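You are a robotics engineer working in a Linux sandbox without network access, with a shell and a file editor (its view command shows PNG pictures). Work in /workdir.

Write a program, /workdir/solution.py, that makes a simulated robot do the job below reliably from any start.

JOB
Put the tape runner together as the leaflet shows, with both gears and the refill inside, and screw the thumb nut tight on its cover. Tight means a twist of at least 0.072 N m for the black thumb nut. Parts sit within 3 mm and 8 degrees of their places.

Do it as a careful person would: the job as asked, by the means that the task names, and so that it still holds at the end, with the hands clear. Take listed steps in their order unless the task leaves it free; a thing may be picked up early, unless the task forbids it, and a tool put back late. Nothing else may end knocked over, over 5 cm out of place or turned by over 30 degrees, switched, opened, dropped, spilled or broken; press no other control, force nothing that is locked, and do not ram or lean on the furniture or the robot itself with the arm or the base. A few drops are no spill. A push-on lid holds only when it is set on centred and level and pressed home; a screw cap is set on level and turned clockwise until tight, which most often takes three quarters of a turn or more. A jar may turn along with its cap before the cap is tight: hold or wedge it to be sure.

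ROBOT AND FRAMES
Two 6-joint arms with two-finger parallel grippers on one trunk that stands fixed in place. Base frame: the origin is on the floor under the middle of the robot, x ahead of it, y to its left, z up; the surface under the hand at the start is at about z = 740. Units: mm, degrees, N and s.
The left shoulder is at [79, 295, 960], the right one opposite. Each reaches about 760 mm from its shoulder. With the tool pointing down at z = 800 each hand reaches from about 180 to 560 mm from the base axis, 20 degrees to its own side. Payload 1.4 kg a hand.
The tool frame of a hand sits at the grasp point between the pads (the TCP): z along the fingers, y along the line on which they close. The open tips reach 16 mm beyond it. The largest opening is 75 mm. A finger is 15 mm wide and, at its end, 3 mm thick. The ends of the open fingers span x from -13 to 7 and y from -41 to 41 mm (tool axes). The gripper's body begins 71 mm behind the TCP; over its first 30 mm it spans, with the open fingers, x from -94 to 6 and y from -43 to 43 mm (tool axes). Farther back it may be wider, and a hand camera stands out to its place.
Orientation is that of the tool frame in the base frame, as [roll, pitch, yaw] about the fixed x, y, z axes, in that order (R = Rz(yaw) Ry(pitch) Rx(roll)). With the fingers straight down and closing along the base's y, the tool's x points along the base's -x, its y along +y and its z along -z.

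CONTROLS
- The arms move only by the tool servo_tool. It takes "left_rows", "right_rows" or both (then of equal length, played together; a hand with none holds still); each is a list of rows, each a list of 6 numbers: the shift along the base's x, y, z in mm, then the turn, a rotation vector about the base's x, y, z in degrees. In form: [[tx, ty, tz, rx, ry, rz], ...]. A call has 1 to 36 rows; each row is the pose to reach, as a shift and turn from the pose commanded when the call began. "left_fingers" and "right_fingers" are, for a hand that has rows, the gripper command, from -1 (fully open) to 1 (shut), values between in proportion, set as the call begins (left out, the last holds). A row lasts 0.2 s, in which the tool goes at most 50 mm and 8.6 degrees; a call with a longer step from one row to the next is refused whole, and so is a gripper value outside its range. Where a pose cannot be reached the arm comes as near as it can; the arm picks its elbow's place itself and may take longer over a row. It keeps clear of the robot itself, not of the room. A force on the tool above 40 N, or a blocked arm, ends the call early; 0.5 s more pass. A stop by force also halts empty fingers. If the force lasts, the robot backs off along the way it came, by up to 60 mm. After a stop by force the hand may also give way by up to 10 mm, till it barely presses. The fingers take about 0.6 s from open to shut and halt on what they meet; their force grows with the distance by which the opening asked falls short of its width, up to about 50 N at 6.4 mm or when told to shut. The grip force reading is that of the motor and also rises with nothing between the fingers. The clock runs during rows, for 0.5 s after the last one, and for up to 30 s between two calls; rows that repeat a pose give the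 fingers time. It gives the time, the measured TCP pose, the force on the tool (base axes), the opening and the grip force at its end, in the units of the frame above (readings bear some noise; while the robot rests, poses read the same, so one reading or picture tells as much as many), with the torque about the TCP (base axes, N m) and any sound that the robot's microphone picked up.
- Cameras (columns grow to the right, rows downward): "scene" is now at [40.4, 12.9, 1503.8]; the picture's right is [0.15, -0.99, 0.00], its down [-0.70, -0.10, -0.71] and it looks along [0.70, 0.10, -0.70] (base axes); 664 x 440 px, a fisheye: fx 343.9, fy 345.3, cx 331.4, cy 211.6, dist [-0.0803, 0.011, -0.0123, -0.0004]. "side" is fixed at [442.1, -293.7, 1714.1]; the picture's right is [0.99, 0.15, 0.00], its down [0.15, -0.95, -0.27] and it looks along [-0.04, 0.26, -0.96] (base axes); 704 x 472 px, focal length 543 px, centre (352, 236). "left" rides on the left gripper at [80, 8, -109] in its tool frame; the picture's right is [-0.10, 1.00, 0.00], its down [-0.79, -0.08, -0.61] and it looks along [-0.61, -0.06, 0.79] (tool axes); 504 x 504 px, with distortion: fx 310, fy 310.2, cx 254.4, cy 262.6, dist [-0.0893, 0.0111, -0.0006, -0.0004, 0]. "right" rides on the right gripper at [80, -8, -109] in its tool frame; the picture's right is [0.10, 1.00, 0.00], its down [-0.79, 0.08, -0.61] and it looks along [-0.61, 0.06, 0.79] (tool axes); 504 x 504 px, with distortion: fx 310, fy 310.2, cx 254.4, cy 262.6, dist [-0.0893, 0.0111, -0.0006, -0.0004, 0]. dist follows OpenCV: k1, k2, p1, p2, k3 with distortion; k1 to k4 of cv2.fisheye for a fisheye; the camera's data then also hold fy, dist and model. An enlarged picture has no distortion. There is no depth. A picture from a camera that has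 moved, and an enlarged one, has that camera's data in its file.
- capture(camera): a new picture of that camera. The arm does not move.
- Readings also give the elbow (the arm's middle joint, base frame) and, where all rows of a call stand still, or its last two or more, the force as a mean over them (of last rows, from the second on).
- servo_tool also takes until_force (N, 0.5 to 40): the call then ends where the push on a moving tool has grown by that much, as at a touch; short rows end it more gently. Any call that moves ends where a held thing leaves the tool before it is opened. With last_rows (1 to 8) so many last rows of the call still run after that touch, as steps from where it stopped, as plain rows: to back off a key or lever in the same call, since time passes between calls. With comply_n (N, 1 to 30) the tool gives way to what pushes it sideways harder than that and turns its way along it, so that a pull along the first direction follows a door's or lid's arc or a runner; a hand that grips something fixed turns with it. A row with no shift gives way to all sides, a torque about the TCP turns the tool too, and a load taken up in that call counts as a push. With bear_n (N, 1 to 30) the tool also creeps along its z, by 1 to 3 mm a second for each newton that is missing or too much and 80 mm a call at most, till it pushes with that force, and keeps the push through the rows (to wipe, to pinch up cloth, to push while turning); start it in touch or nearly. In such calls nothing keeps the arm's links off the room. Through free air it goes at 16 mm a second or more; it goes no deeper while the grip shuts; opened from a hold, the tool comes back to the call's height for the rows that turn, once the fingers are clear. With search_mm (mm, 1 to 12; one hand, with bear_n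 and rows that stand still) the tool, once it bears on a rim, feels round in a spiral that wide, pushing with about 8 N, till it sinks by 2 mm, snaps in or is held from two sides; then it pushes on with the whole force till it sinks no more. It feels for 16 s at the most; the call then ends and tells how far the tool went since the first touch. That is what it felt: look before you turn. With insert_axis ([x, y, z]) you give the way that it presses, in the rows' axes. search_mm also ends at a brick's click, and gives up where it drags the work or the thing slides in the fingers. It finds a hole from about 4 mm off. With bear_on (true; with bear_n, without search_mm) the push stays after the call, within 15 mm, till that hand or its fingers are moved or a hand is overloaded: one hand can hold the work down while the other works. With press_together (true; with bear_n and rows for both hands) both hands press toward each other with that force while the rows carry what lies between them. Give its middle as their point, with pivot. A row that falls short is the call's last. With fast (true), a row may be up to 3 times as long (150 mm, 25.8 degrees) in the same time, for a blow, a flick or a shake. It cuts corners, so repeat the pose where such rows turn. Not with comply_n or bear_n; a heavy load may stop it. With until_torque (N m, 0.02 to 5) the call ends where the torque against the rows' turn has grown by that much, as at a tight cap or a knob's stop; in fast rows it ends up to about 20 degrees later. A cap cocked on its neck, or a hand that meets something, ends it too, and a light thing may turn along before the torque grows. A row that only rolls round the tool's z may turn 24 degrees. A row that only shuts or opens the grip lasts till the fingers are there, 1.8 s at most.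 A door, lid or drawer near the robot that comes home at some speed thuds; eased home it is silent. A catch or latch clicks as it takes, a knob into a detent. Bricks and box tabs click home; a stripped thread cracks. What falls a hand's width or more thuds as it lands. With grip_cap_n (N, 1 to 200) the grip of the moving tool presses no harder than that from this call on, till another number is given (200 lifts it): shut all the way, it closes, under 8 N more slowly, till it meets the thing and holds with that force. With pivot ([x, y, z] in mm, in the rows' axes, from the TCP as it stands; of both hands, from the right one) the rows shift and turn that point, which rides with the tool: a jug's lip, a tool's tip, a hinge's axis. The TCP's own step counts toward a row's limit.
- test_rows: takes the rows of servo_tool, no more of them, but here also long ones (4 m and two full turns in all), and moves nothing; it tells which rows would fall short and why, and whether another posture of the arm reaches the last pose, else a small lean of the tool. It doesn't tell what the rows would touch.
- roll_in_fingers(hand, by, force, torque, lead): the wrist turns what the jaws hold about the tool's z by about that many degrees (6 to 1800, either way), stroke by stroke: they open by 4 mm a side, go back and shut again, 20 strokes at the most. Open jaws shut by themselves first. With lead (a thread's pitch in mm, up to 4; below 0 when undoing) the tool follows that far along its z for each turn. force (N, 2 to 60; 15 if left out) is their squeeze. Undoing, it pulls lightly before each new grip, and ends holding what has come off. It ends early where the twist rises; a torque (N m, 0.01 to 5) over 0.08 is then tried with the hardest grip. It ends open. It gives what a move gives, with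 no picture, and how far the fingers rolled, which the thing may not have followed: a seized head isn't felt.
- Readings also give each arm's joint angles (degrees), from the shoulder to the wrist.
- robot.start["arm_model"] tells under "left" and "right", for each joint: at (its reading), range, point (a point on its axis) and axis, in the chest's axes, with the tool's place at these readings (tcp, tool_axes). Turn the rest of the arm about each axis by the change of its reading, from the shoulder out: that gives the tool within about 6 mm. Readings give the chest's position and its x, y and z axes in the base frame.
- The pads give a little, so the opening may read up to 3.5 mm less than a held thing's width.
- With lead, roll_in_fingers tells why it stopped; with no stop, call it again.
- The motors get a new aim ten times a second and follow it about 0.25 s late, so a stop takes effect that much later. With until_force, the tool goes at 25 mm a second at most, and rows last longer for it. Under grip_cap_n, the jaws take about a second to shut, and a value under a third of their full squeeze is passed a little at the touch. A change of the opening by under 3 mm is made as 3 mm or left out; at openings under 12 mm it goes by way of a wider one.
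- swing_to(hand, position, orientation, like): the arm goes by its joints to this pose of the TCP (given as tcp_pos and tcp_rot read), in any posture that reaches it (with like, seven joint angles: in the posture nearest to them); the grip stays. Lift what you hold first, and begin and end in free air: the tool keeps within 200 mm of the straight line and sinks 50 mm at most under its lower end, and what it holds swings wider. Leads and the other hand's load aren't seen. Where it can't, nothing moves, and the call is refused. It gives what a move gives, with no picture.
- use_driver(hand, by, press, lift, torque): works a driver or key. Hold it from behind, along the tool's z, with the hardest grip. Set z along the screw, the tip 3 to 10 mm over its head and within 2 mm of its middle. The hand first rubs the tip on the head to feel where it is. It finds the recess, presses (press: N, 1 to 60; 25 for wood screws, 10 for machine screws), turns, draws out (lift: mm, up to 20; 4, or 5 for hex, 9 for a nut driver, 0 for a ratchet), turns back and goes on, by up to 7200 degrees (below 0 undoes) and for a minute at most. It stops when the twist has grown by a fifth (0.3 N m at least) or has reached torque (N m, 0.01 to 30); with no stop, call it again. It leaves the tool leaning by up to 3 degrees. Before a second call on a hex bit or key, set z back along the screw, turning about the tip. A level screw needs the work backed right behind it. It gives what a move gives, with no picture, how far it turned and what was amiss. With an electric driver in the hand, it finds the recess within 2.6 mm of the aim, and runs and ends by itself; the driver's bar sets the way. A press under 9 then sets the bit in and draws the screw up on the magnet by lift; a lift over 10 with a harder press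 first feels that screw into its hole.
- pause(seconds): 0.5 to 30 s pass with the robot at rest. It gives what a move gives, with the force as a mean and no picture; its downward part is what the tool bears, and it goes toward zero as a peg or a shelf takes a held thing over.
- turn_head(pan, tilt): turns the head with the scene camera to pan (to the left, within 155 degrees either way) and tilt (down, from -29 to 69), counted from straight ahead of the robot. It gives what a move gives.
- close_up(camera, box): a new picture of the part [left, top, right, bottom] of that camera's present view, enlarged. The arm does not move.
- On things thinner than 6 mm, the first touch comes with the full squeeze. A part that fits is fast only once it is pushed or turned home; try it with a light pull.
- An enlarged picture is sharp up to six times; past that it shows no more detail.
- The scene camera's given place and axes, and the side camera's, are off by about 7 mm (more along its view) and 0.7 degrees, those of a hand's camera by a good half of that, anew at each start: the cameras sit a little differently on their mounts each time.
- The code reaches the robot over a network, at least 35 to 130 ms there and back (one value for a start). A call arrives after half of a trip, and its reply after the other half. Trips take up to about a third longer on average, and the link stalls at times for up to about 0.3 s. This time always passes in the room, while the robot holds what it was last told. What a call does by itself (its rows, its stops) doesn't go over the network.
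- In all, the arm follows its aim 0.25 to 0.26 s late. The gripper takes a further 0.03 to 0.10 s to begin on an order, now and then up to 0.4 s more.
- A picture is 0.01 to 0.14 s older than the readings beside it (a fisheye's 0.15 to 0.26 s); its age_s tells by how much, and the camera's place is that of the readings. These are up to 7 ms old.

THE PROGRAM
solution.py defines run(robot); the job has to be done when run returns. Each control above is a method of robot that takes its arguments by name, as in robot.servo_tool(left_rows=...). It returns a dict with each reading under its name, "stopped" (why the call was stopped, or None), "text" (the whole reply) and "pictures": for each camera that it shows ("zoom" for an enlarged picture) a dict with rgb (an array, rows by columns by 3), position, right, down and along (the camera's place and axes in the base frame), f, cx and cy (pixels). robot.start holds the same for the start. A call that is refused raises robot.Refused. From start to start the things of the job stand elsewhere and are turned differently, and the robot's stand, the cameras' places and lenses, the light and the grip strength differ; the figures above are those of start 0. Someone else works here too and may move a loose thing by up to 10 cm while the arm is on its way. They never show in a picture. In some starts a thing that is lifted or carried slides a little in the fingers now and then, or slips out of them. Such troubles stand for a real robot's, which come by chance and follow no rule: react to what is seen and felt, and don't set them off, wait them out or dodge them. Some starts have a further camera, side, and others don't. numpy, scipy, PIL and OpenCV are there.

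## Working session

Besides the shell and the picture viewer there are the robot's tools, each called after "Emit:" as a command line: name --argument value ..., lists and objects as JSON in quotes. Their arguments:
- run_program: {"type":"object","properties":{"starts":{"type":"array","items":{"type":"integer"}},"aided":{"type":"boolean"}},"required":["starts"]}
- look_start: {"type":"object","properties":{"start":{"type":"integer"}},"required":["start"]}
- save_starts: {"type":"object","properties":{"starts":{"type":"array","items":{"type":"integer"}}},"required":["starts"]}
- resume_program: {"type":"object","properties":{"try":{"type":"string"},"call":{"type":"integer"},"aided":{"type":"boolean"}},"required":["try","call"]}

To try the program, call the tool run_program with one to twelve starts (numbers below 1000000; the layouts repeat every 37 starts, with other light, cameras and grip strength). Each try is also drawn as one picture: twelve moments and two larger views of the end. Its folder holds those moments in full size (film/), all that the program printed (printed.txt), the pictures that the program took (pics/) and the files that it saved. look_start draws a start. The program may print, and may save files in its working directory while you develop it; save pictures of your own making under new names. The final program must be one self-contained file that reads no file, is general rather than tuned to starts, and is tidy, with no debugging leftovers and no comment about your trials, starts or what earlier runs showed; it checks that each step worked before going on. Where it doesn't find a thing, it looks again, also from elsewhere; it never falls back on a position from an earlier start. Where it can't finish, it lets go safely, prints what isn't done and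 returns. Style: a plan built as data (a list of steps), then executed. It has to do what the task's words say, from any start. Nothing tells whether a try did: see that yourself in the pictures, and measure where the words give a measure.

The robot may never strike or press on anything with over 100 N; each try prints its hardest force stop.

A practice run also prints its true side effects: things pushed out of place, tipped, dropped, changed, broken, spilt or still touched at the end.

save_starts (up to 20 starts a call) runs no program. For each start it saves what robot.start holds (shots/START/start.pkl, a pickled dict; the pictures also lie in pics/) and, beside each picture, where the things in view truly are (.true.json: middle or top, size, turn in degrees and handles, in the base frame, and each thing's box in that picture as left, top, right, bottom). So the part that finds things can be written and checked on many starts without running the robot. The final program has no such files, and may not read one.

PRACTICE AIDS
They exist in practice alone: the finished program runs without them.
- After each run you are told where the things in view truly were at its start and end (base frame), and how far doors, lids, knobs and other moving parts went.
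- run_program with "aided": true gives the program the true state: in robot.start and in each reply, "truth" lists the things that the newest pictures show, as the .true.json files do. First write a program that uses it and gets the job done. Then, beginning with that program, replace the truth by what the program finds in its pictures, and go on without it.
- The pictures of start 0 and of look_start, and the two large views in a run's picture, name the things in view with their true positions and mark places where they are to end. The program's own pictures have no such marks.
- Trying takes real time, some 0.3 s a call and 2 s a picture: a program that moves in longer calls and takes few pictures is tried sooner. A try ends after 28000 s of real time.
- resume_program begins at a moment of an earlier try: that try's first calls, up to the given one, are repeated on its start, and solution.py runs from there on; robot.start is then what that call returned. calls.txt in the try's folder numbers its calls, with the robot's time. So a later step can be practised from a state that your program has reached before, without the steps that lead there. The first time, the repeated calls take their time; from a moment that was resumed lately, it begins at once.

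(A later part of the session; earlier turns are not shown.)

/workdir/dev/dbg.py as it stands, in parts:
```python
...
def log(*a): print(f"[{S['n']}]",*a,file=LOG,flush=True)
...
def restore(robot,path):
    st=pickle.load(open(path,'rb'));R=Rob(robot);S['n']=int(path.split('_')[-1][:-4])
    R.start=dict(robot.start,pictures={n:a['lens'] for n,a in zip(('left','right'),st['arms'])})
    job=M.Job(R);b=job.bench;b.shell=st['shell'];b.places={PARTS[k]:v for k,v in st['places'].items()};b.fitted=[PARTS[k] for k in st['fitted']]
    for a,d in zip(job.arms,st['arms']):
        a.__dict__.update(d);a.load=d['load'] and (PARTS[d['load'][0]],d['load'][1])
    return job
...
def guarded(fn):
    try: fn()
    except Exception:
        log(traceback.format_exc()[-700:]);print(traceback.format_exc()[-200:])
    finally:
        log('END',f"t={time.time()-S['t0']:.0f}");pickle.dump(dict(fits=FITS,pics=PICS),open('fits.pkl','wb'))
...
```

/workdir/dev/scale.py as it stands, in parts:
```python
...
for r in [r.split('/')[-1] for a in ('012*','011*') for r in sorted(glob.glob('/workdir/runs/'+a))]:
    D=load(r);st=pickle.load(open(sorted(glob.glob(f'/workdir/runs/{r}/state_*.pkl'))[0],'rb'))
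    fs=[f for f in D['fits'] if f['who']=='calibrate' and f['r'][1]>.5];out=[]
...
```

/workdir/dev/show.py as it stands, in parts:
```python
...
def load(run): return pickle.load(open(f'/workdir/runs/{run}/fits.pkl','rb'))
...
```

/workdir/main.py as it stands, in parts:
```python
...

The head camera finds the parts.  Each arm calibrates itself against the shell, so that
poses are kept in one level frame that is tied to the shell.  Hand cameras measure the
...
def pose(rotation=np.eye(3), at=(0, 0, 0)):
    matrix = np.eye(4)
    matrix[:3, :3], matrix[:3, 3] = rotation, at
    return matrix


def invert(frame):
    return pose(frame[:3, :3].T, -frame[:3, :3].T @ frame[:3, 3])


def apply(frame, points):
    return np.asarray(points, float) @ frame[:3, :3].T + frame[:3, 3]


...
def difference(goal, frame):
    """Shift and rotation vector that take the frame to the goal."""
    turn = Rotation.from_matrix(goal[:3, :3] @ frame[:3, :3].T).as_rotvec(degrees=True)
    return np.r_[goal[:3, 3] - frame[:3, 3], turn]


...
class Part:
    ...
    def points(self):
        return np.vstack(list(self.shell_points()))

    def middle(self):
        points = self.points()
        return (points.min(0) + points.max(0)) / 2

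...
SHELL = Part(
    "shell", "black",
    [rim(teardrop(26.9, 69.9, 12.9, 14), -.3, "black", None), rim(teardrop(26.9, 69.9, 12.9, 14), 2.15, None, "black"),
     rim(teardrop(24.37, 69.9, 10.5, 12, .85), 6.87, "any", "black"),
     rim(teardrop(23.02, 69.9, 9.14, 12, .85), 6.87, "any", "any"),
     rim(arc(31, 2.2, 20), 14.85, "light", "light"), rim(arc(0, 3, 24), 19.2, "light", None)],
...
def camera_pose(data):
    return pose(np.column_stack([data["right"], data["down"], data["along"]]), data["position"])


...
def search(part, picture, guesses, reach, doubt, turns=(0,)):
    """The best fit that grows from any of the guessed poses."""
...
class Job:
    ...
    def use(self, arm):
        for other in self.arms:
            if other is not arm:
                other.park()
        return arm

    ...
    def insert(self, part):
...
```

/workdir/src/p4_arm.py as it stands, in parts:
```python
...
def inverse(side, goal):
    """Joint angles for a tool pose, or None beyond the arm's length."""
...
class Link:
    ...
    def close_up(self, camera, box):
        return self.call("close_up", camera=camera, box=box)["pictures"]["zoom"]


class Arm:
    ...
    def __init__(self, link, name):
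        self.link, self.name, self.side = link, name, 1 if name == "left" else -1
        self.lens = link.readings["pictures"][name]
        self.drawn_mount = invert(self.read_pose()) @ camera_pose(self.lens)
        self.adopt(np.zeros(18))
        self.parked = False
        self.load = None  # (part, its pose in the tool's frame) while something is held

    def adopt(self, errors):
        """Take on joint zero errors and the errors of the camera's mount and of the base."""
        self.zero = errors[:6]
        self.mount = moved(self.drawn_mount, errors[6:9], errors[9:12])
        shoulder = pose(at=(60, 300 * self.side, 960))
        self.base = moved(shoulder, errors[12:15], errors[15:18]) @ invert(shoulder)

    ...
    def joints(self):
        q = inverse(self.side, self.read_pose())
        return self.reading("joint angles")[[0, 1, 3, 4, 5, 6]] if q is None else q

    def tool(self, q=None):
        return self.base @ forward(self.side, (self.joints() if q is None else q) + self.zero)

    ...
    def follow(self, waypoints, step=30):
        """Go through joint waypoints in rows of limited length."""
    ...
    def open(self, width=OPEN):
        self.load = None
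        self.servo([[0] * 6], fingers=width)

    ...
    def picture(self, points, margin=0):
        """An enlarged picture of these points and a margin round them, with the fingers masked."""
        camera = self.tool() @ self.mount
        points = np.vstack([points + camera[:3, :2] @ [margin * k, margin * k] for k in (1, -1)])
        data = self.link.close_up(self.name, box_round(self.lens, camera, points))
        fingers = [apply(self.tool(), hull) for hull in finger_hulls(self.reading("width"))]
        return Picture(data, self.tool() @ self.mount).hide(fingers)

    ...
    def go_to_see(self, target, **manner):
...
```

```bash
cd /workdir; sed -n '/^\[107\] lower/,/^\[151\] let_go/p' runs/014_start53/dbg.txt | grep nudge | sed 's/  */ /g; s/nudge//' | cut -c1-110; grep -A1 "^\[180\]   STOP" runs/014_start53/dbg.txt | cut -c1-900; cd dev; python3 show.py 014_start53 103 106 107 159 182 187 233 239 240 271 280 287 314
```

```text
[108]  [ 0.5 0.5 -2.8 0.1 0.1 0.4] -> [-1. 0.3 29.9 -0.2 -0. -0. ] [-5.1 3.6 0.9]
[109]  [ 0.9 -0.2 -1.6 0.1 0. 0. ] -> [-0.4 0.5 29.6 -0.1 -0.3 0.2] [-3.6 2.8 2.1]
[110]  [ 0.4 -0.4 -1.4 0.1 0.2 -0.1] -> [-0.4 -0.8 28.5 -0.2 -0.1 0.2] [-0.9 1.1 -0.2]
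[111]  [ 0.4 0.7 -0.5 0.1 0.1 -0.1] -> [ 0.8 -0.6 27.8 -0.2 -0.1 0.2] [ 2.7 -2.3 -0.2]
[112]  [-0.7 0.5 0.1 0.1 0.1 -0.1] -> [ 0.6 -0.6 27.6 -0.1 -0.2 0.2] [-1. -0.1 0.3]
[113]  [-0.5 0.5 0.3 0.1 0.1 -0.1] -> [ 0.5 -0.2 28.3 -0. 0.2 -0.2] [ 0.6 -1.5 0.1]
[114]  [-0.2 0.1 -3. 0. -0.1 0.1] -> [ 0.3 1. 26.1 -0. 0.1 -0.2] [-4.4 3.2 0.7]
[115]  [-0.1 -0.5 -3. 0. -0. 0.1] -> [ 0.3 -0.3 24.2 -0.2 -0. -0.3] [-0.6 0.7 1.6]
[116]  [-0.1 0.2 -3. 0.1 0. 0.2] -> [-0. -0.4 21.1 0. -0.2 0.1] [ 0.3 -0.1 1. ]
[117]  [ 0. 0.1 -3. -0. 0. -0. ] -> [ 0.6 -0.3 17.9 0. -0.2 0.1] [0.4 0.1 1.5]
[118]  [-0.1 0. -3. -0. 0. -0. ] -> [-0. -1.1 17.5 0. -0.2 -0. ] [-4.5 4.6 2.7]
[119]  [ 0. 0.2 -3. -0. 0. 0. ] -> [ 0.7 -0.2 17.5 0. -0.2 0.1] [-0.1 -0.5 3.3]
[120]  [-0.1 0. -3. -0. 0. -0. ] -> [ 0.9 0.1 17.3 -0.1 -0.2 0.2] [-0.9 0.4 5.5]
[121]  [-0.2 1.4 0. 0. 0. 0.7] -> [ 1. 0.3 17.1 -0.1 -0.2 0.5] [ 0.2 -1.8 5.9]
[122]  [-1.2 -1.9 0. 0. 0. -1.7] -> [ 0.8 -1. 17.4 -0.1 -0.1 -0.4] [ 1.8 -1. 6.5]
[123]  [ 2.3 -0.9 0. 0. 0. 2. ] -> [ 1.2 0.1 17.5 0. -0.2 1. ] [-4.3 1.8 2.7]
[124]  [ 0.6 2.6 0. 0. 0. -1.2] -> [ 1.7 0.2 17.1 0.1 -0.3 0.4] [-0.8 -0.6 5.6]
[125]  [-2.9 0.1 0. 0. 0. -0.5] -> [ 1.1 -0.4 17.3 -0.2 -0.4 -0.1] [ 2.4 -1.7 5.2]
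[126]  [ 0.4 -3.1 0. 0. 0. 2.2] -> [ 0.9 0.3 16.7 0.2 -0.4 1.7] [-6.2 4.8 5.6]
[127]  [ 3.2 1.1 0. 0. 0. -2.9] -> [ 1.7 -0.4 17. 0.5 0.1 -0.6] [-3.6 1.4 4.7]
[128]  [-1.7 3.1 0. 0. 0. 2. ] -> [ 1.6 0.1 17. 0.1 -0.2 0.3] [-1.2 0.4 5.6]
[129]  [-3. -2.4 0. 0. 0. 0.1] -> [ 0.5 -1.4 17. 0.1 -0.5 0.5] [-1.6 2.7 6.4]
[130]  [ 3. -2.6 0. 0. 0. -2.4] -> [ 1. -1.3 16.9 0.1 -0.1 -1.2] [-2.3 2. 5.2]
[131]  [2.2 3.6 0. 0. 0. 3.7] -> [ 2.2 0.4 17.2 0.5 -0.2 1.8] [-3. 1.4 4.7]
[132]  [-4.1 1.6 0. 0. 0. -3. ] -> [ 2.1 0.3 17.4 0. -0.5 -0.5] [ 0.5 -2. 6.3]
[133]  [-0.9 -4.6 0. 0. 0. 0.6] -> [ 0.9 -1.5 17.3 -0.1 -0.5 -0.3] [ 3.9 -1.6 4.4]
[134]  [ 4.9 -0.1 0. 0. 0. 2.4] -> [ 2.1 -0.4 17.4 0.6 -0.2 1.8] [0.9 0.5 5.8]
[135]  [-0.8 5.1 0. 0. 0. -4.3] -> [ 2.2 0.5 17. 0.2 -0.4 -1.9] [-2.8 1.3 5.5]
[136]  [-5. -1.8 0. 0. 0. 4. ] -> [ 0.9 0.3 17.1 0. -0.8 1.5] [-3.8 3.2 5.4]
[137]  [ 2.7 -4.6 0. 0. 0. -1.5] -> [ 0.4 -1.3 16.9 0.1 -0.7 0.8] [-2.9 3.6 5.3]
[138]  [ 4.1 3.4 0. 0. 0. -1.9] -> [ 2.2 0.5 17.1 0.4 -0.2 -0.7] [-3. 1. 5.2]
[139]  [-4.1 3.4 0. 0. 0. 4.3] -> [ 1.9 0.6 17.5 0. -0.5 2.4] [ 5. -4.8 4. ]
[140]  [-2.7 -4.6 0. 0. 0. -4.4] -> [ 0.8 -1.3 17. 0. -0.5 -1.1] [ 0.2 -1. 5.2]
[141]  [ 5. -1.8 0. 0. 0. 2.3] -> [ 1.6 -0.6 17. 0.4 0. 0.4] [-3.3 2.9 5.4]
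[142]  [0.9 5.3 0. 0. 0. 1.1] -> [ 2.3 0.7 16.8 0.2 -0.1 0.9] [-2.8 -0.1 7.2]
[143]  [-5.4 -0. 0. 0. 0. -3.9] -> [ 1.9 -0.2 17.1 0. -0.6 -1.8] [ 1.7 -1.6 6. ]
[144]  [ 0.9 -5.3 0. 0. 0. 4.6] -> [ 0.3 -2.2 14.9 -0.1 -0.3 2.3] [-0.4 1.9 1.6]
[145]  [-0. 0.3 -3. 0. 0. -0.3] -> [-1.8 -1.5 4.8 0.3 -0.1 2.1] [-1.8 3. 0.7]
[146]  [ 0.3 0.2 -3. -0.1 0. -0.3] -> [-2.1 -0.3 1.8 0.6 0.2 1.8] [-1.9 2.4 0.7]
[147]  [ 0.3 0. -3. -0.1 -0. -0.3] -> [-1.3 -1.4 0.1 0.2 0. 1.5] [-2.3 3. 1.6]
[148]  [ 0.2 0.2 -3. -0. -0. -0.2] -> [-1.1 -0.9 -0.1 0.2 0. 1.5] [-1.8 1.2 3.7]
[149]  [ 0.2 0.1 -3. -0. -0. -0.2] -> [-1.1 -0.8 -0.1 0.2 0. 1.6] [-2.6 1.5 4.5]
[150]  [ 0.2 0.1 -3. -0. -0. -0.2] -> [-1. -0.8 -0.3 0.1 -0.1 1.2] [ 0.8 -0.7 5.3]
[151]  [ 1.7 3. 10.4 0. 0. -2.2] -> [-0.2 1.2 0.4 0.3 0.2 -0.9] [ 1. -1.4 0.1]
[180]   STOP stopped in row 1 (left hand): the force on the tool passed its limit at 40 N (the readings are from after the stop); the commanded pose is now the measured one
[180]   shut 11.5
```

View /workdir/v/f.png

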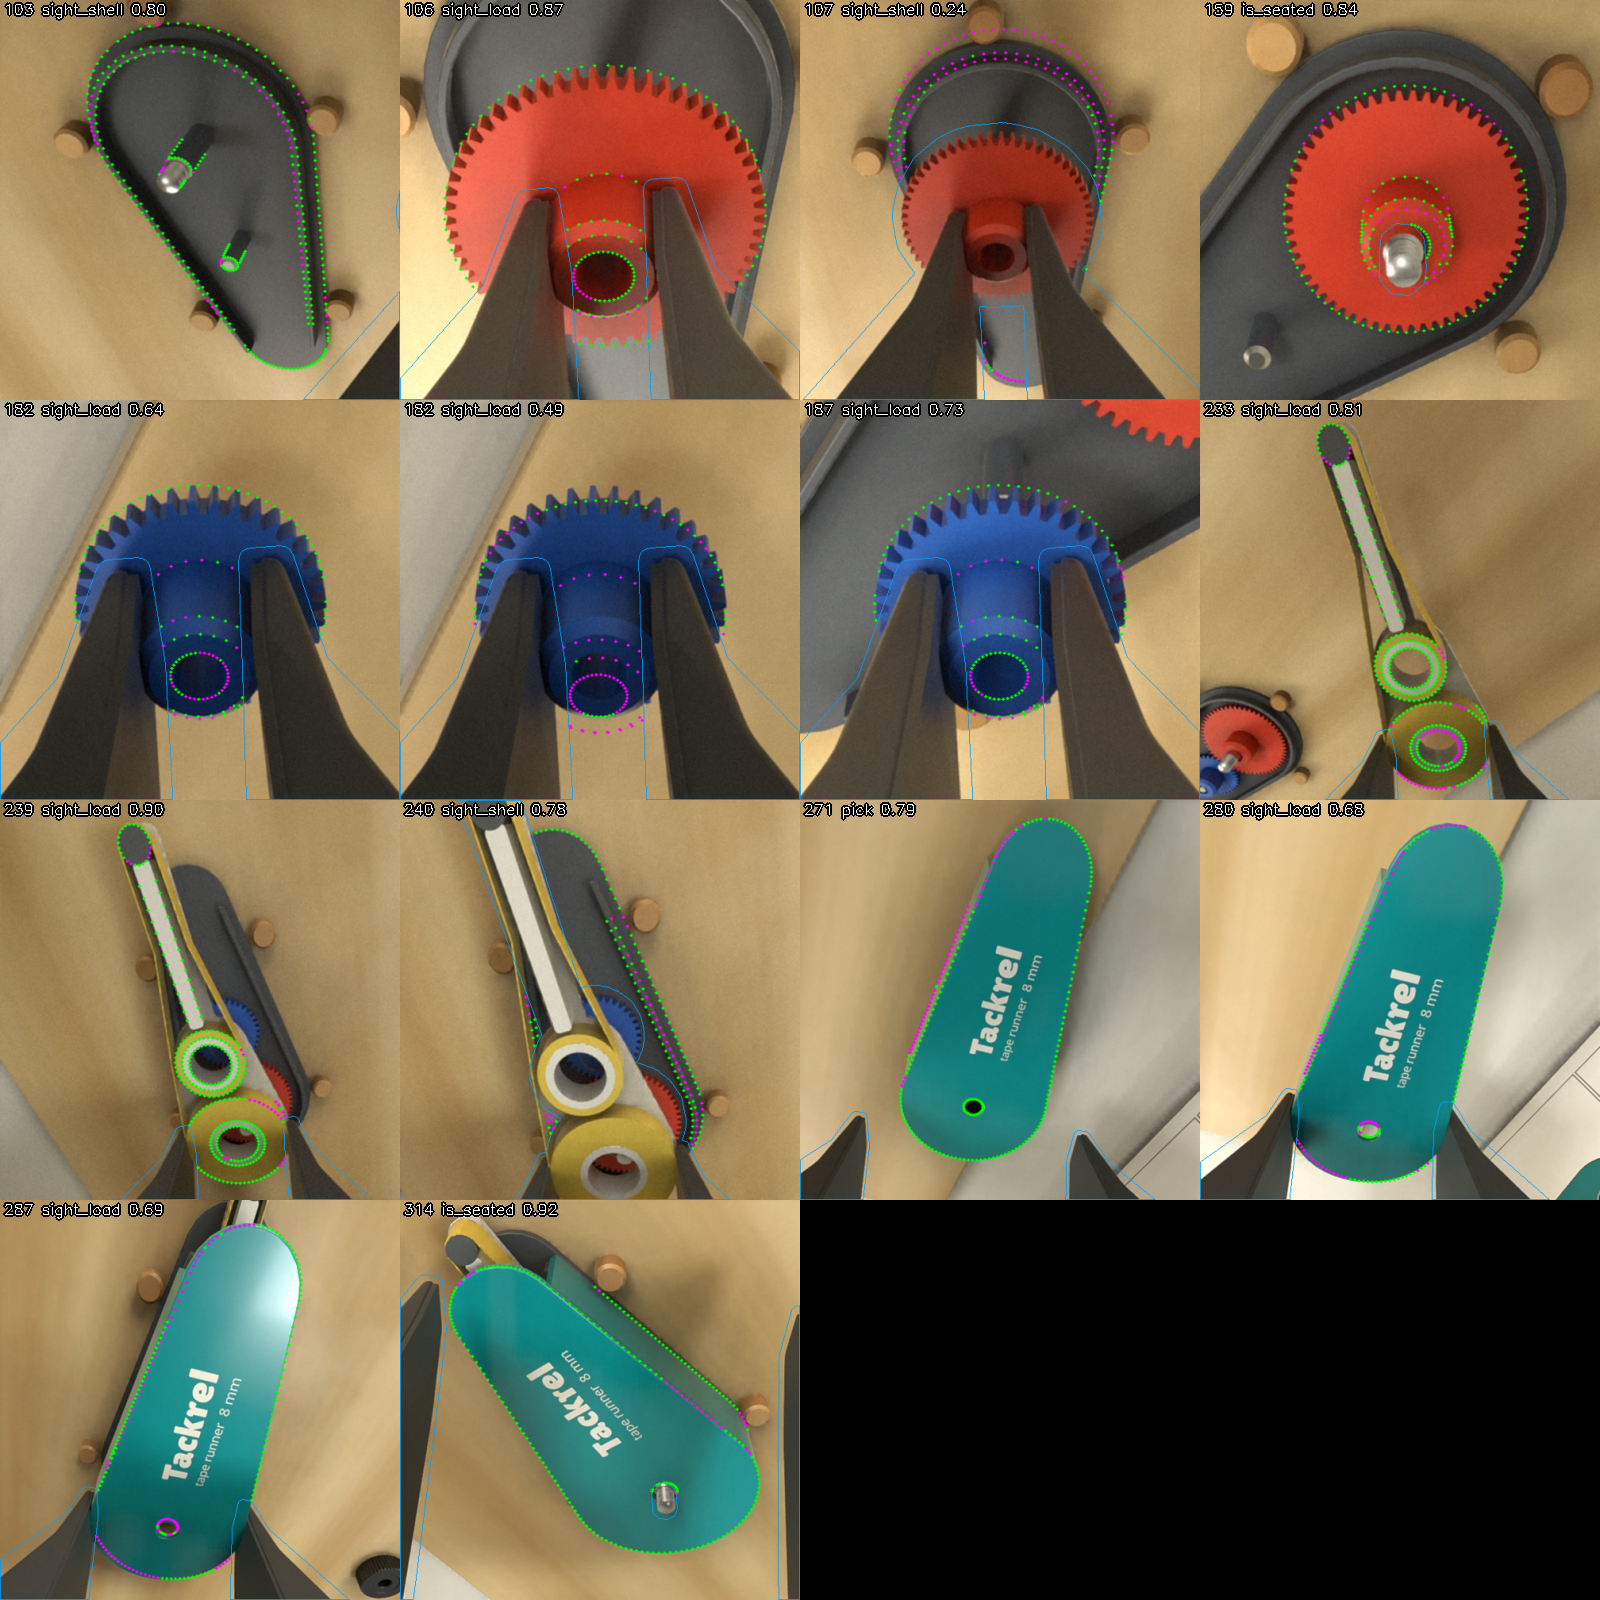

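```bash
cd /workdir; cat > solution.py <<'E'
import sys; sys.path.insert(0,'/workdir/dev')
from dbg import *
def go(robot):
    job=restore(robot,'/workdir/runs/013_start53/state_67.pkl');b=job.bench
    for arm in job.arms[::-1]:
        job.use(arm);arm.go_to_see(M.apply(b.shell,M.SHELL.middle()),clearance=70,lean=10);q0=arm.joints()
        for j in range(6):
            out=[]
            for s in (1,-1):
                q=q0.copy();q[j]+=4*s;arm.follow([q,q0]+[q0])
                pic=arm.picture(M.apply(b.shell,M.SHELL.points()),8);P,ql=M.search(M.SHELL,pic,[b.shell],8,(20,20,10,10))
                out.append((P,arm.joints()-q0,pic.camera))
            d=M.difference(out[0][0],out[1][0])
            log('JOINT',j,'shell diff',d[:3].round(2).tolist(),d[3:].round(2).tolist(),'rest',out[0][1][j].round(2),out[1][1][j].round(2))
def run(robot): guarded(lambda:go(robot))
E
```

```text
(no output)
```

Emit:
resume_program --try "013_start53" --call 67

```text
start 53: the program ran to its end; ended at 124 s after 54 calls; force stops 0; side effects: none; picture: runs/015_start53/film.png
truly, at the start (base frame, mm): large red gear middle [306.0, 28.0, 756.0], turned -20.0 degrees; small blue gear middle [223.0, -104.0, 756.0], turned 63.0 degrees; tape refill middle [394.0, 209.0, 754.0], turned 153.0 degrees; teal runner cover middle [457.0, -55.0, 758.0], turned 98.0 degrees; black thumb nut middle [263.0, 130.0, 754.0], turned -49.0 degrees; runner parts board middle [345.0, 80.0, 747.0], turned -90.0 degrees; grey runner shell middle [380.0, 76.0, 762.0], turned -90.0 degrees; tape runner leaflet middle [651.0, 34.0, 873.0], turned -92.0 degrees; foam sticker f middle [490.0, -423.0, 754.0], turned -90.0 degrees
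truly, at the end (base frame, mm): large red gear middle [306.0, 28.0, 756.0], turned -20.0 degrees; small blue gear middle [223.0, -104.0, 756.0], turned 63.0 degrees; tape refill middle [394.0, 209.0, 754.0], turned 153.0 degrees; teal runner cover middle [457.0, -55.0, 758.0], turned 98.0 degrees; black thumb nut middle [263.0, 130.0, 754.0], turned -49.0 degrees; grey runner shell middle [380.0, 76.0, 762.0], turned -90.0 degrees; runner parts board middle [345.0, 80.0, 747.0], turned -90.0 degrees; tape runner leaflet middle [651.0, 34.0, 873.0], turned -92.0 degrees; red foam heart middle [487.0, -489.0, 754.0], turned -90.0 degrees; foam sticker f middle [490.0, -423.0, 754.0], turned -90.0 degrees; foam sticker o middle [490.0, -555.0, 754.0], turned -90.0 degrees; foam sticker c middle [568.0, -489.0, 754.0], turned -90.0 degrees; foam sticker p middle [568.0, -423.0, 754.0], turned -90.0 degrees; foam sticker n middle [568.0, -555.0, 754.0], turned -90.0 degrees; foam sticker r middle [646.0, -423.0, 754.0], turned -90.0 degrees; foam sticker u middle [646.0, -489.0, 754.0], turned -90.0 degrees
```

```bash
cd /workdir; grep JOINT runs/015*/dbg.txt
```

```text
[73] JOINT 0 shell diff [1.67, -1.18, 0.0] [0.04, -0.09, -0.32] rest -0.12 -0.09
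[77] JOINT 1 shell diff [-0.08, 0.36, 0.98] [0.09, 0.06, -0.04] rest 0.61 -1.22
[81] JOINT 2 shell diff [0.25, -0.55, -0.96] [-0.1, 0.02, -0.07] rest 0.59 -0.5
[85] JOINT 3 shell diff [-0.41, 0.08, -0.58] [-0.02, 0.07, 0.11] rest -0.22 -0.11
[89] JOINT 4 shell diff [-0.43, 0.34, 0.18] [-0.01, -0.01, 0.02] rest 0.3 -0.7
[93] JOINT 5 shell diff [0.41, -0.45, -0.33] [0.01, 0.03, -0.0] rest 0.45 -0.43
[101] JOINT 0 shell diff [0.35, 1.21, 0.17] [-0.04, -0.08, 0.18] rest 0.31 -0.31
[105] JOINT 1 shell diff [-0.48, -0.07, 0.12] [0.17, 0.08, -0.04] rest 0.22 -0.77
[109] JOINT 2 shell diff [-0.18, -0.65, 0.32] [0.09, 0.08, -0.0] rest 0.08 0.25
[113] JOINT 3 shell diff [0.49, 0.67, -0.04] [0.02, -0.06, 0.02] rest 0.74 -0.49
[117] JOINT 4 shell diff [-0.67, -1.07, -0.26] [-0.02, 0.08, -0.2] rest 0.48 -0.83
[121] JOINT 5 shell diff [-0.14, 0.78, 0.0] [0.06, 0.05, -0.02] rest 0.14 -0.32
```

```bash
cd /workdir/dev; cat > play.py <<'E'
from show import *
from scipy.optimize import least_squares
np.set_printoptions(precision=2,suppress=True,linewidth=200)
for r in [r.split('/')[-1] for a in ('012*','011*','013*') for r in sorted(glob.glob('/workdir/runs/'+a))]:
    D=load(r);st=pickle.load(open(sorted(glob.glob(f'/workdir/runs/{r}/state_*.pkl'))[0],'rb'))
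    fs=[f for f in D['fits'] if f['who']=='calibrate' and f['r'][1]>.5];out=[]
    for side,ad,ff in ((1,st['arms'][0],fs[:7]),(-1,st['arms'][1],fs[-7:])):
        arm=M.Arm.__new__(M.Arm);arm.side=side;arm.drawn_mount=ad['drawn_mount'];S=[];prev=M.PARKED
        for f in ff:
            p=D['pics'][f['n']];q=M.inverse(side,M.camera_pose(p['data'])@M.invert(arm.drawn_mount))
            d=np.clip((prev-q)/.5,-1,1);prev=q
            S.append((q,d,M.invert(p['camera'])@f['r'][0]))
        mid=M.pose(at=(20,0,10))
        def res(e,free):
            arm.adopt(e[:18]);parts=[e[:18]/M.ERROR_SPREAD,e[18:]/free,(arm.mount[:3,3]-ad['mount'][:3,3])/1.5]
            for q,d,seen in S:
                parts.append(M.difference(arm.tool(q+d*e[18:])@arm.mount@seen@mid,st['shell']@mid)/np.repeat([.6,.25],3))
            return np.concatenate(parts)
        a=least_squares(res,np.zeros(24),args=(np.array([.5]+[1e-3]*5),));b=least_squares(res,np.zeros(24),args=(1e-3,));c=least_squares(res,np.zeros(24),args=(.3,))
        print(r,side,'play %+.2f +-%.2f cost %.1f->%.1f'%(a.x[18],np.sqrt(np.linalg.inv(a.jac.T@a.jac)[18,18]),b.cost,a.cost),'all',c.x[18:],'%.1f'%c.cost)
E
python3 play.py
```

```text
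012_start39 1 play +0.11 +-0.03 cost 14.2->9.2 all [ 0.12  0.1   0.08  0.    0.06 -0.01] 8.4
012_start39 -1 play +0.01 +-0.03 cost 14.6->14.6 all [ 0.06  0.03 -0.07 -0.03  0.11  0.13] 11.0
012_start41 1 play +0.12 +-0.03 cost 18.2->11.7 all [ 0.14  0.04 -0.06 -0.07  0.05 -0.  ] 8.1
012_start41 -1 play +0.11 +-0.03 cost 19.8->9.8 all [ 0.11  0.02 -0.03  0.1   0.05  0.03] 8.0
012_start48 1 play +0.08 +-0.04 cost 10.5->8.4 all [ 0.09  0.03 -0.    0.05  0.04  0.02] 7.3
012_start48 -1 play +0.08 +-0.03 cost 12.5->8.4 all [ 0.09 -0.01 -0.02 -0.02  0.04 -0.01] 8.2
012_start49 1 play +0.12 +-0.04 cost 20.2->14.8 all [0.14 0.09 0.02 0.04 0.07 0.02] 10.0
012_start49 -1 play +0.11 +-0.03 cost 18.9->11.9 all [ 0.15  0.   -0.02  0.03  0.09 -0.02] 11.2
012_start53 1 play +0.09 +-0.04 cost 8.2->5.8 all [0.1  0.07 0.   0.05 0.03 0.  ] 4.5
012_start53 -1 play +0.11 +-0.03 cost 14.2->7.0 all [ 0.16  0.    0.01  0.03  0.13 -0.  ] 6.1
011_start39 1 play +0.12 +-0.03 cost 15.5->9.1 all [ 0.13  0.05  0.04  0.07  0.02 -0.01] 8.5
011_start39 -1 play +0.10 +-0.03 cost 15.0->10.2 all [ 0.14  0.01 -0.04  0.04  0.09 -0.02] 9.0
011_start45 1 play +0.11 +-0.04 cost 12.3->8.4 all [ 0.09  0.02 -0.05 -0.01 -0.07 -0.  ] 7.1
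011_start45 -1 play +0.12 +-0.03 cost 18.1->9.3 all [ 0.14  0.01 -0.04 -0.02  0.08 -0.02] 8.3
011_start53 1 play +0.10 +-0.04 cost 11.9->8.7 all [ 0.14  0.03 -0.05  0.03  0.07 -0.06] 6.6
011_start53 -1 play +0.10 +-0.03 cost 14.1->7.9 all [ 0.15  0.02 -0.01  0.03  0.09  0.05] 7.1
013_start53 1 play +0.12 +-0.04 cost 9.5->4.9 all [ 0.13  0.03 -0.03  0.03  0.01 -0.01] 4.1
013_start53 -1 play +0.14 +-0.03 cost 19.0->8.2 all [ 0.17  0.   -0.01  0.06  0.07  0.03] 7.5
```

```bash
cd /workdir; sed -n '66,69p;176,183p' runs/014_start53/calls.txt; cat > solution.py <<'E'
import cv2
def run(robot):
    print(robot.start['text'][:900])
    r=robot.servo_tool(left_rows=[[0]*6]*2,left_fingers=1,grip_cap_n=20);print(r['text'][:1200])
    r=robot.capture(camera='scene');r=robot.close_up(camera='scene',box=[300,200,540,440])
    r=robot.capture(camera='left')
E
```

```text
66 73.9 s servo_tool
67 74.0 s close_up
68 75.3 s servo_tool
69 79.4 s servo_tool
176 170.6 s servo_tool
177 171.9 s servo_tool
178 172.7 s servo_tool
179 173.5 s servo_tool
180 174.5 s servo_tool
181 176.1 s servo_tool
182 176.2 s close_up
183 179.6 s servo_tool
```

Emit:
resume_program --try "014_start53" --call 179

```text
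start 53: the program ran to its end; ended at 175 s after 4 calls; force stops 1, the hardest at 40 N; side effects: tr small gear is still touched; picture: runs/016_start53/film.png
truly, at the start (base frame, mm): large red gear middle [306.0, 28.0, 756.0], turned -20.0 degrees; small blue gear middle [223.0, -104.0, 756.0], turned 63.0 degrees; tape refill middle [394.0, 209.0, 754.0], turned 153.0 degrees; teal runner cover middle [457.0, -55.0, 758.0], turned 98.0 degrees; black thumb nut middle [263.0, 130.0, 754.0], turned -49.0 degrees; runner parts board middle [345.0, 80.0, 747.0], turned -90.0 degrees; grey runner shell middle [380.0, 76.0, 762.0], turned -90.0 degrees; tape runner leaflet middle [651.0, 34.0, 873.0], turned -92.0 degrees; foam sticker f middle [490.0, -423.0, 754.0], turned -90.0 degrees
truly, at the end (base frame, mm): large red gear middle [380.0, 105.0, 758.0], turned -116.0 degrees; small blue gear middle [222.0, -104.0, 756.0], turned 77.0 degrees; tape refill middle [394.0, 209.0, 754.0], turned 153.0 degrees; teal runner cover middle [458.0, -55.0, 758.0], turned 98.0 degrees; black thumb nut middle [263.0, 130.0, 754.0], turned -49.0 degrees; runner parts board middle [345.0, 80.0, 747.0], turned -90.0 degrees; grey runner shell middle [380.0, 77.0, 762.0], turned -89.0 degrees; red foam heart middle [487.0, -489.0, 754.0], turned -90.0 degrees; foam sticker f middle [490.0, -423.0, 754.0], turned -90.0 degrees; foam sticker o middle [490.0, -555.0, 754.0], turned -90.0 degrees; foam sticker c middle [568.0, -489.0, 754.0], turned -90.0 degrees; foam sticker p middle [568.0, -423.0, 754.0], turned -90.0 degrees; foam sticker n middle [568.0, -555.0, 754.0], turned -90.0 degrees; foam sticker r middle [646.0, -423.0, 754.0],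 turned -90.0 degrees; foam sticker u middle [646.0, -489.0, 754.0], turned -90.0 degrees; blue foam flower middle [646.0, -555.0, 755.0], turned -90.0 degrees
time_s: 173.5
left_tcp_pos: [220.1, -109.7, 772.7]
left_tcp_rot: [-179.6, 0.5, 118.9]
left_ft_force: [-1.2, 2.5, 1.2]
left_moment: [-0.05, 0.0, -0.03]
left_width: 26.6
left_gripper_force: 0.0
left_joint angles: [67.8, 58.2, 0.0, 65.6, 55.8, 89.7, 6.8]
left_elbow: [152.1, 73.9, 1099.0]
right_tcp_pos: [239.8, -467.4, 902.7]
right_tcp_rot: [180.0, -0.4, 136.7]
right_ft_force: [0.4, 0.4, -0.5]
right_moment: [0.0, 0.04, -0.01]
right_width: 75.0
right_gripper_force: 0.1
right_joint angles: [-43.1, 7.0, 0.0, 115.1, 58.3, 90.0, 0.2]
right_elbow: [97.8, -336.1, 1222.1]
left joints allow a turn about the tool's z of: [30.0, -110.0]
chest position: [-0.1, 0.1, 960.0]
chest axes: [[1.0, 0.0, 0.0], [0.0, 1.0, 0.0], [0.0, 0.0, 1.0]]
head pan, tilt: [-0.1, 58.1]
time_s: 174.5
left_tcp_pos: [219.8, -109.0, 773.3]
left_tcp_rot: [-179.5, 0.3, 118.9]
left_ft_force: [-3.1, 5.0, -0.3]
left_mean force: [1.37, -2.83, 0.67]
left_moment: [-0.05, -0.03, 0.01]
left_width: 11.5
left_gripper_force: 21.1
left_joint angles: [67.8, 58.1, 0.0, 65.5, 56.0, 89.6, 6.7]
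left_elbow: [152.0, 74.0, 1099.9]
right_tcp_pos: [239.8, -467.5, 902.6]
right_tcp_rot: [180.0, -0.4, 136.7]
right_ft_force: [0.0, -1.4, 0.3]
right_mean force: [0.57, -0.36, 0.33]
right_moment: [-0.04, 0.01, 0.0]
right_width: 75.0
right_gripper_force: 0.1
right_joint angles: [-43.1, 7.0, 0.0, 115.1, 58.2, 90.0, 0.2]
right_elbow: [97.8, -336.1, 1222.1]
left joints allow a turn about the tool's z of: [30.0, -110.0]
chest position: [-0.1, 0.1, 960.0]
chest axes: [[1.0, 0.0, 0.0], [0.0, 1.0, 0.0], [0.0, 0.0, 1.0]]
head pan, tilt: [-0.1, 58.1]
stops so far: 1, the hardest at 40 N
stopped in row 1 (left hand): the force on the tool passed its limit at 40 N (the readings are from after the stop); the commanded pose is now the measured one
```

```bash
cd /workdir; ls runs/016_start53/pics | grep png | tail -4; python3 -c "
import cv2,numpy as np,glob
fs=sorted(glob.glob('runs/016_start53/pics/*.png'))[-3:]
ims=[cv2.imread(f) for f in fs];ims=[cv2.resize(i,(int(i.shape[1]*450/i.shape[0]),450)) for i in ims];cv2.imwrite('v/a.png',np.hstack(ims))"
```

```text
209_scene.png
210_zoom.png
211_left.png
```

View /workdir/v/a.png

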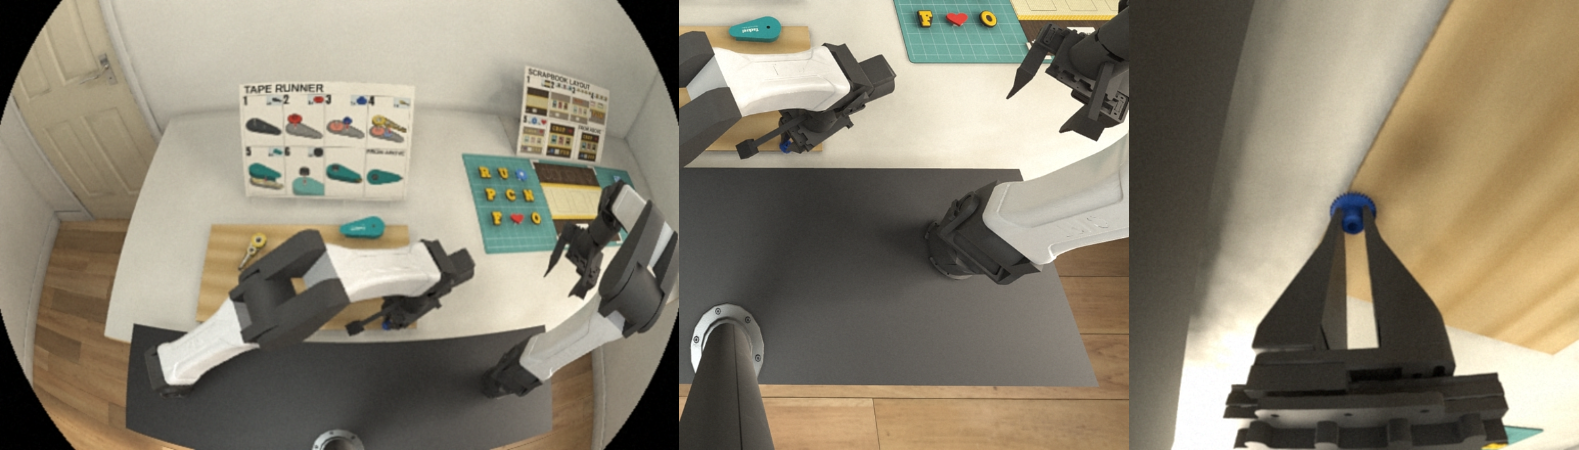

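```bash
cd /workdir; cat > solution.py <<'E'
import numpy as np
def run(robot):
    def s(t,**k):
        r=robot.servo_tool(**k);print(t,r['left_tcp_pos'],r['left_width'],r['left_ft_force'],(r['stopped'] or '')[:20]);return r
    z=[[0]*6]
    s('up',left_rows=[[0,0,4,0,0,0]])
    s('shut',left_rows=z*2,left_fingers=1,grip_cap_n=20);s('open',left_rows=z,left_fingers=.3)
    s('side',left_rows=[[3,1.7,0,0,0,0]])
    s('shut',left_rows=z*2,left_fingers=1,grip_cap_n=20);s('open',left_rows=z,left_fingers=.3)
    s('down',left_rows=[[0,0,-6,0,0,0]])
    s('shut',left_rows=z*2,left_fingers=1,grip_cap_n=20);s('open',left_rows=z,left_fingers=.3)
    s('side',left_rows=[[3,1.7,0,0,0,0]])
    s('shut',left_rows=z*2,left_fingers=1,grip_cap_n=20);s('open',left_rows=z,left_fingers=.3)
    s('side',left_rows=[[3,1.7,0,0,0,0]])
    s('shut7',left_rows=z*2,left_fingers=1,grip_cap_n=7);s('shut20',left_rows=z*2,left_fingers=1,grip_cap_n=20);s('open',left_rows=z,left_fingers=.3)
E
```

```text
(no output)
```

Emit:
resume_program --try "014_start53" --call 179

```text
start 53: the program ran to its end; ended at 191 s after 16 calls; force stops 0; side effects: tr board is still touched; picture: runs/017_start53/film.png
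truly, at the start (base frame, mm): large red gear middle [306.0, 28.0, 756.0], turned -20.0 degrees; small blue gear middle [223.0, -104.0, 756.0], turned 63.0 degrees; tape refill middle [394.0, 209.0, 754.0], turned 153.0 degrees; teal runner cover middle [457.0, -55.0, 758.0], turned 98.0 degrees; black thumb nut middle [263.0, 130.0, 754.0], turned -49.0 degrees; runner parts board middle [345.0, 80.0, 747.0], turned -90.0 degrees; grey runner shell middle [380.0, 76.0, 762.0], turned -90.0 degrees; tape runner leaflet middle [651.0, 34.0, 873.0], turned -92.0 degrees; foam sticker f middle [490.0, -423.0, 754.0], turned -90.0 degrees
truly, at the end (base frame, mm): large red gear middle [380.0, 105.0, 758.0], turned -116.0 degrees; small blue gear middle [229.0, -101.0, 756.0], turned 55.0 degrees; tape refill middle [394.0, 209.0, 754.0], turned 153.0 degrees; teal runner cover middle [458.0, -55.0, 758.0], turned 98.0 degrees; runner parts board middle [345.0, 80.0, 747.0], turned -90.0 degrees; grey runner shell middle [380.0, 77.0, 762.0], turned -89.0 degrees; red foam heart middle [487.0, -489.0, 754.0], turned -90.0 degrees; foam sticker f middle [490.0, -423.0, 754.0], turned -90.0 degrees; foam sticker o middle [490.0, -555.0, 754.0], turned -90.0 degrees; foam sticker c middle [568.0, -489.0, 754.0], turned -90.0 degrees; foam sticker p middle [568.0, -423.0, 754.0], turned -90.0 degrees; foam sticker n middle [568.0, -555.0, 754.0], turned -90.0 degrees; foam sticker r middle [646.0, -423.0, 754.0], turned -90.0 degrees; foam sticker u middle [646.0, -489.0, 754.0], turned -90.0 degrees; tape runner leaflet middle [651.0, 34.0, 873.0], turned -92.0 degrees; blue foam flower middle [646.0, -555.0, 755.0], turned -90.0 degrees
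up [219.8, -110.6, 775.2] 26.6 [1.3, -3.3, -1.8] 
shut [220.2, -110.0, 775.6] 10.7 [0.6, -1.5, 0.8] 
open [220.0, -110.1, 775.5] 26.6 [-0.1, -0.3, 0.2] 
side [221.1, -108.3, 774.4] 26.6 [-2.9, 6.6, 1.1] 
shut [221.6, -108.7, 774.2] 10.5 [-0.7, 0.6, 0.1] 
open [221.6, -108.7, 774.2] 26.6 [0.0, 1.9, -1.0] 
down [222.4, -110.0, 773.2] 26.6 [2.3, -5.0, 0.6] 
shut [223.3, -109.6, 772.6] 10.3 [-2.8, 5.1, 2.4] 
open [222.8, -109.4, 772.7] 26.4 [0.0, -0.6, 0.4] 
side [224.9, -108.4, 772.4] 26.4 [0.6, -1.0, 0.4] 
shut [224.3, -107.4, 769.9] 21.4 [0.8, -2.4, -0.2] 
open [224.2, -107.0, 769.7] 26.6 [-2.8, 5.5, 0.9] 
side [228.0, -105.3, 769.9] 26.6 [-4.1, 6.8, 0.6] 
shut7 [227.9, -105.8, 770.3] 22.1 [-0.1, -1.1, 0.4] 
shut20 [227.9, -105.6, 770.2] 21.4 [1.2, -0.8, 0.2] 
open [228.5, -105.2, 770.2] 26.6 [-0.3, -0.9, 1.0]
```

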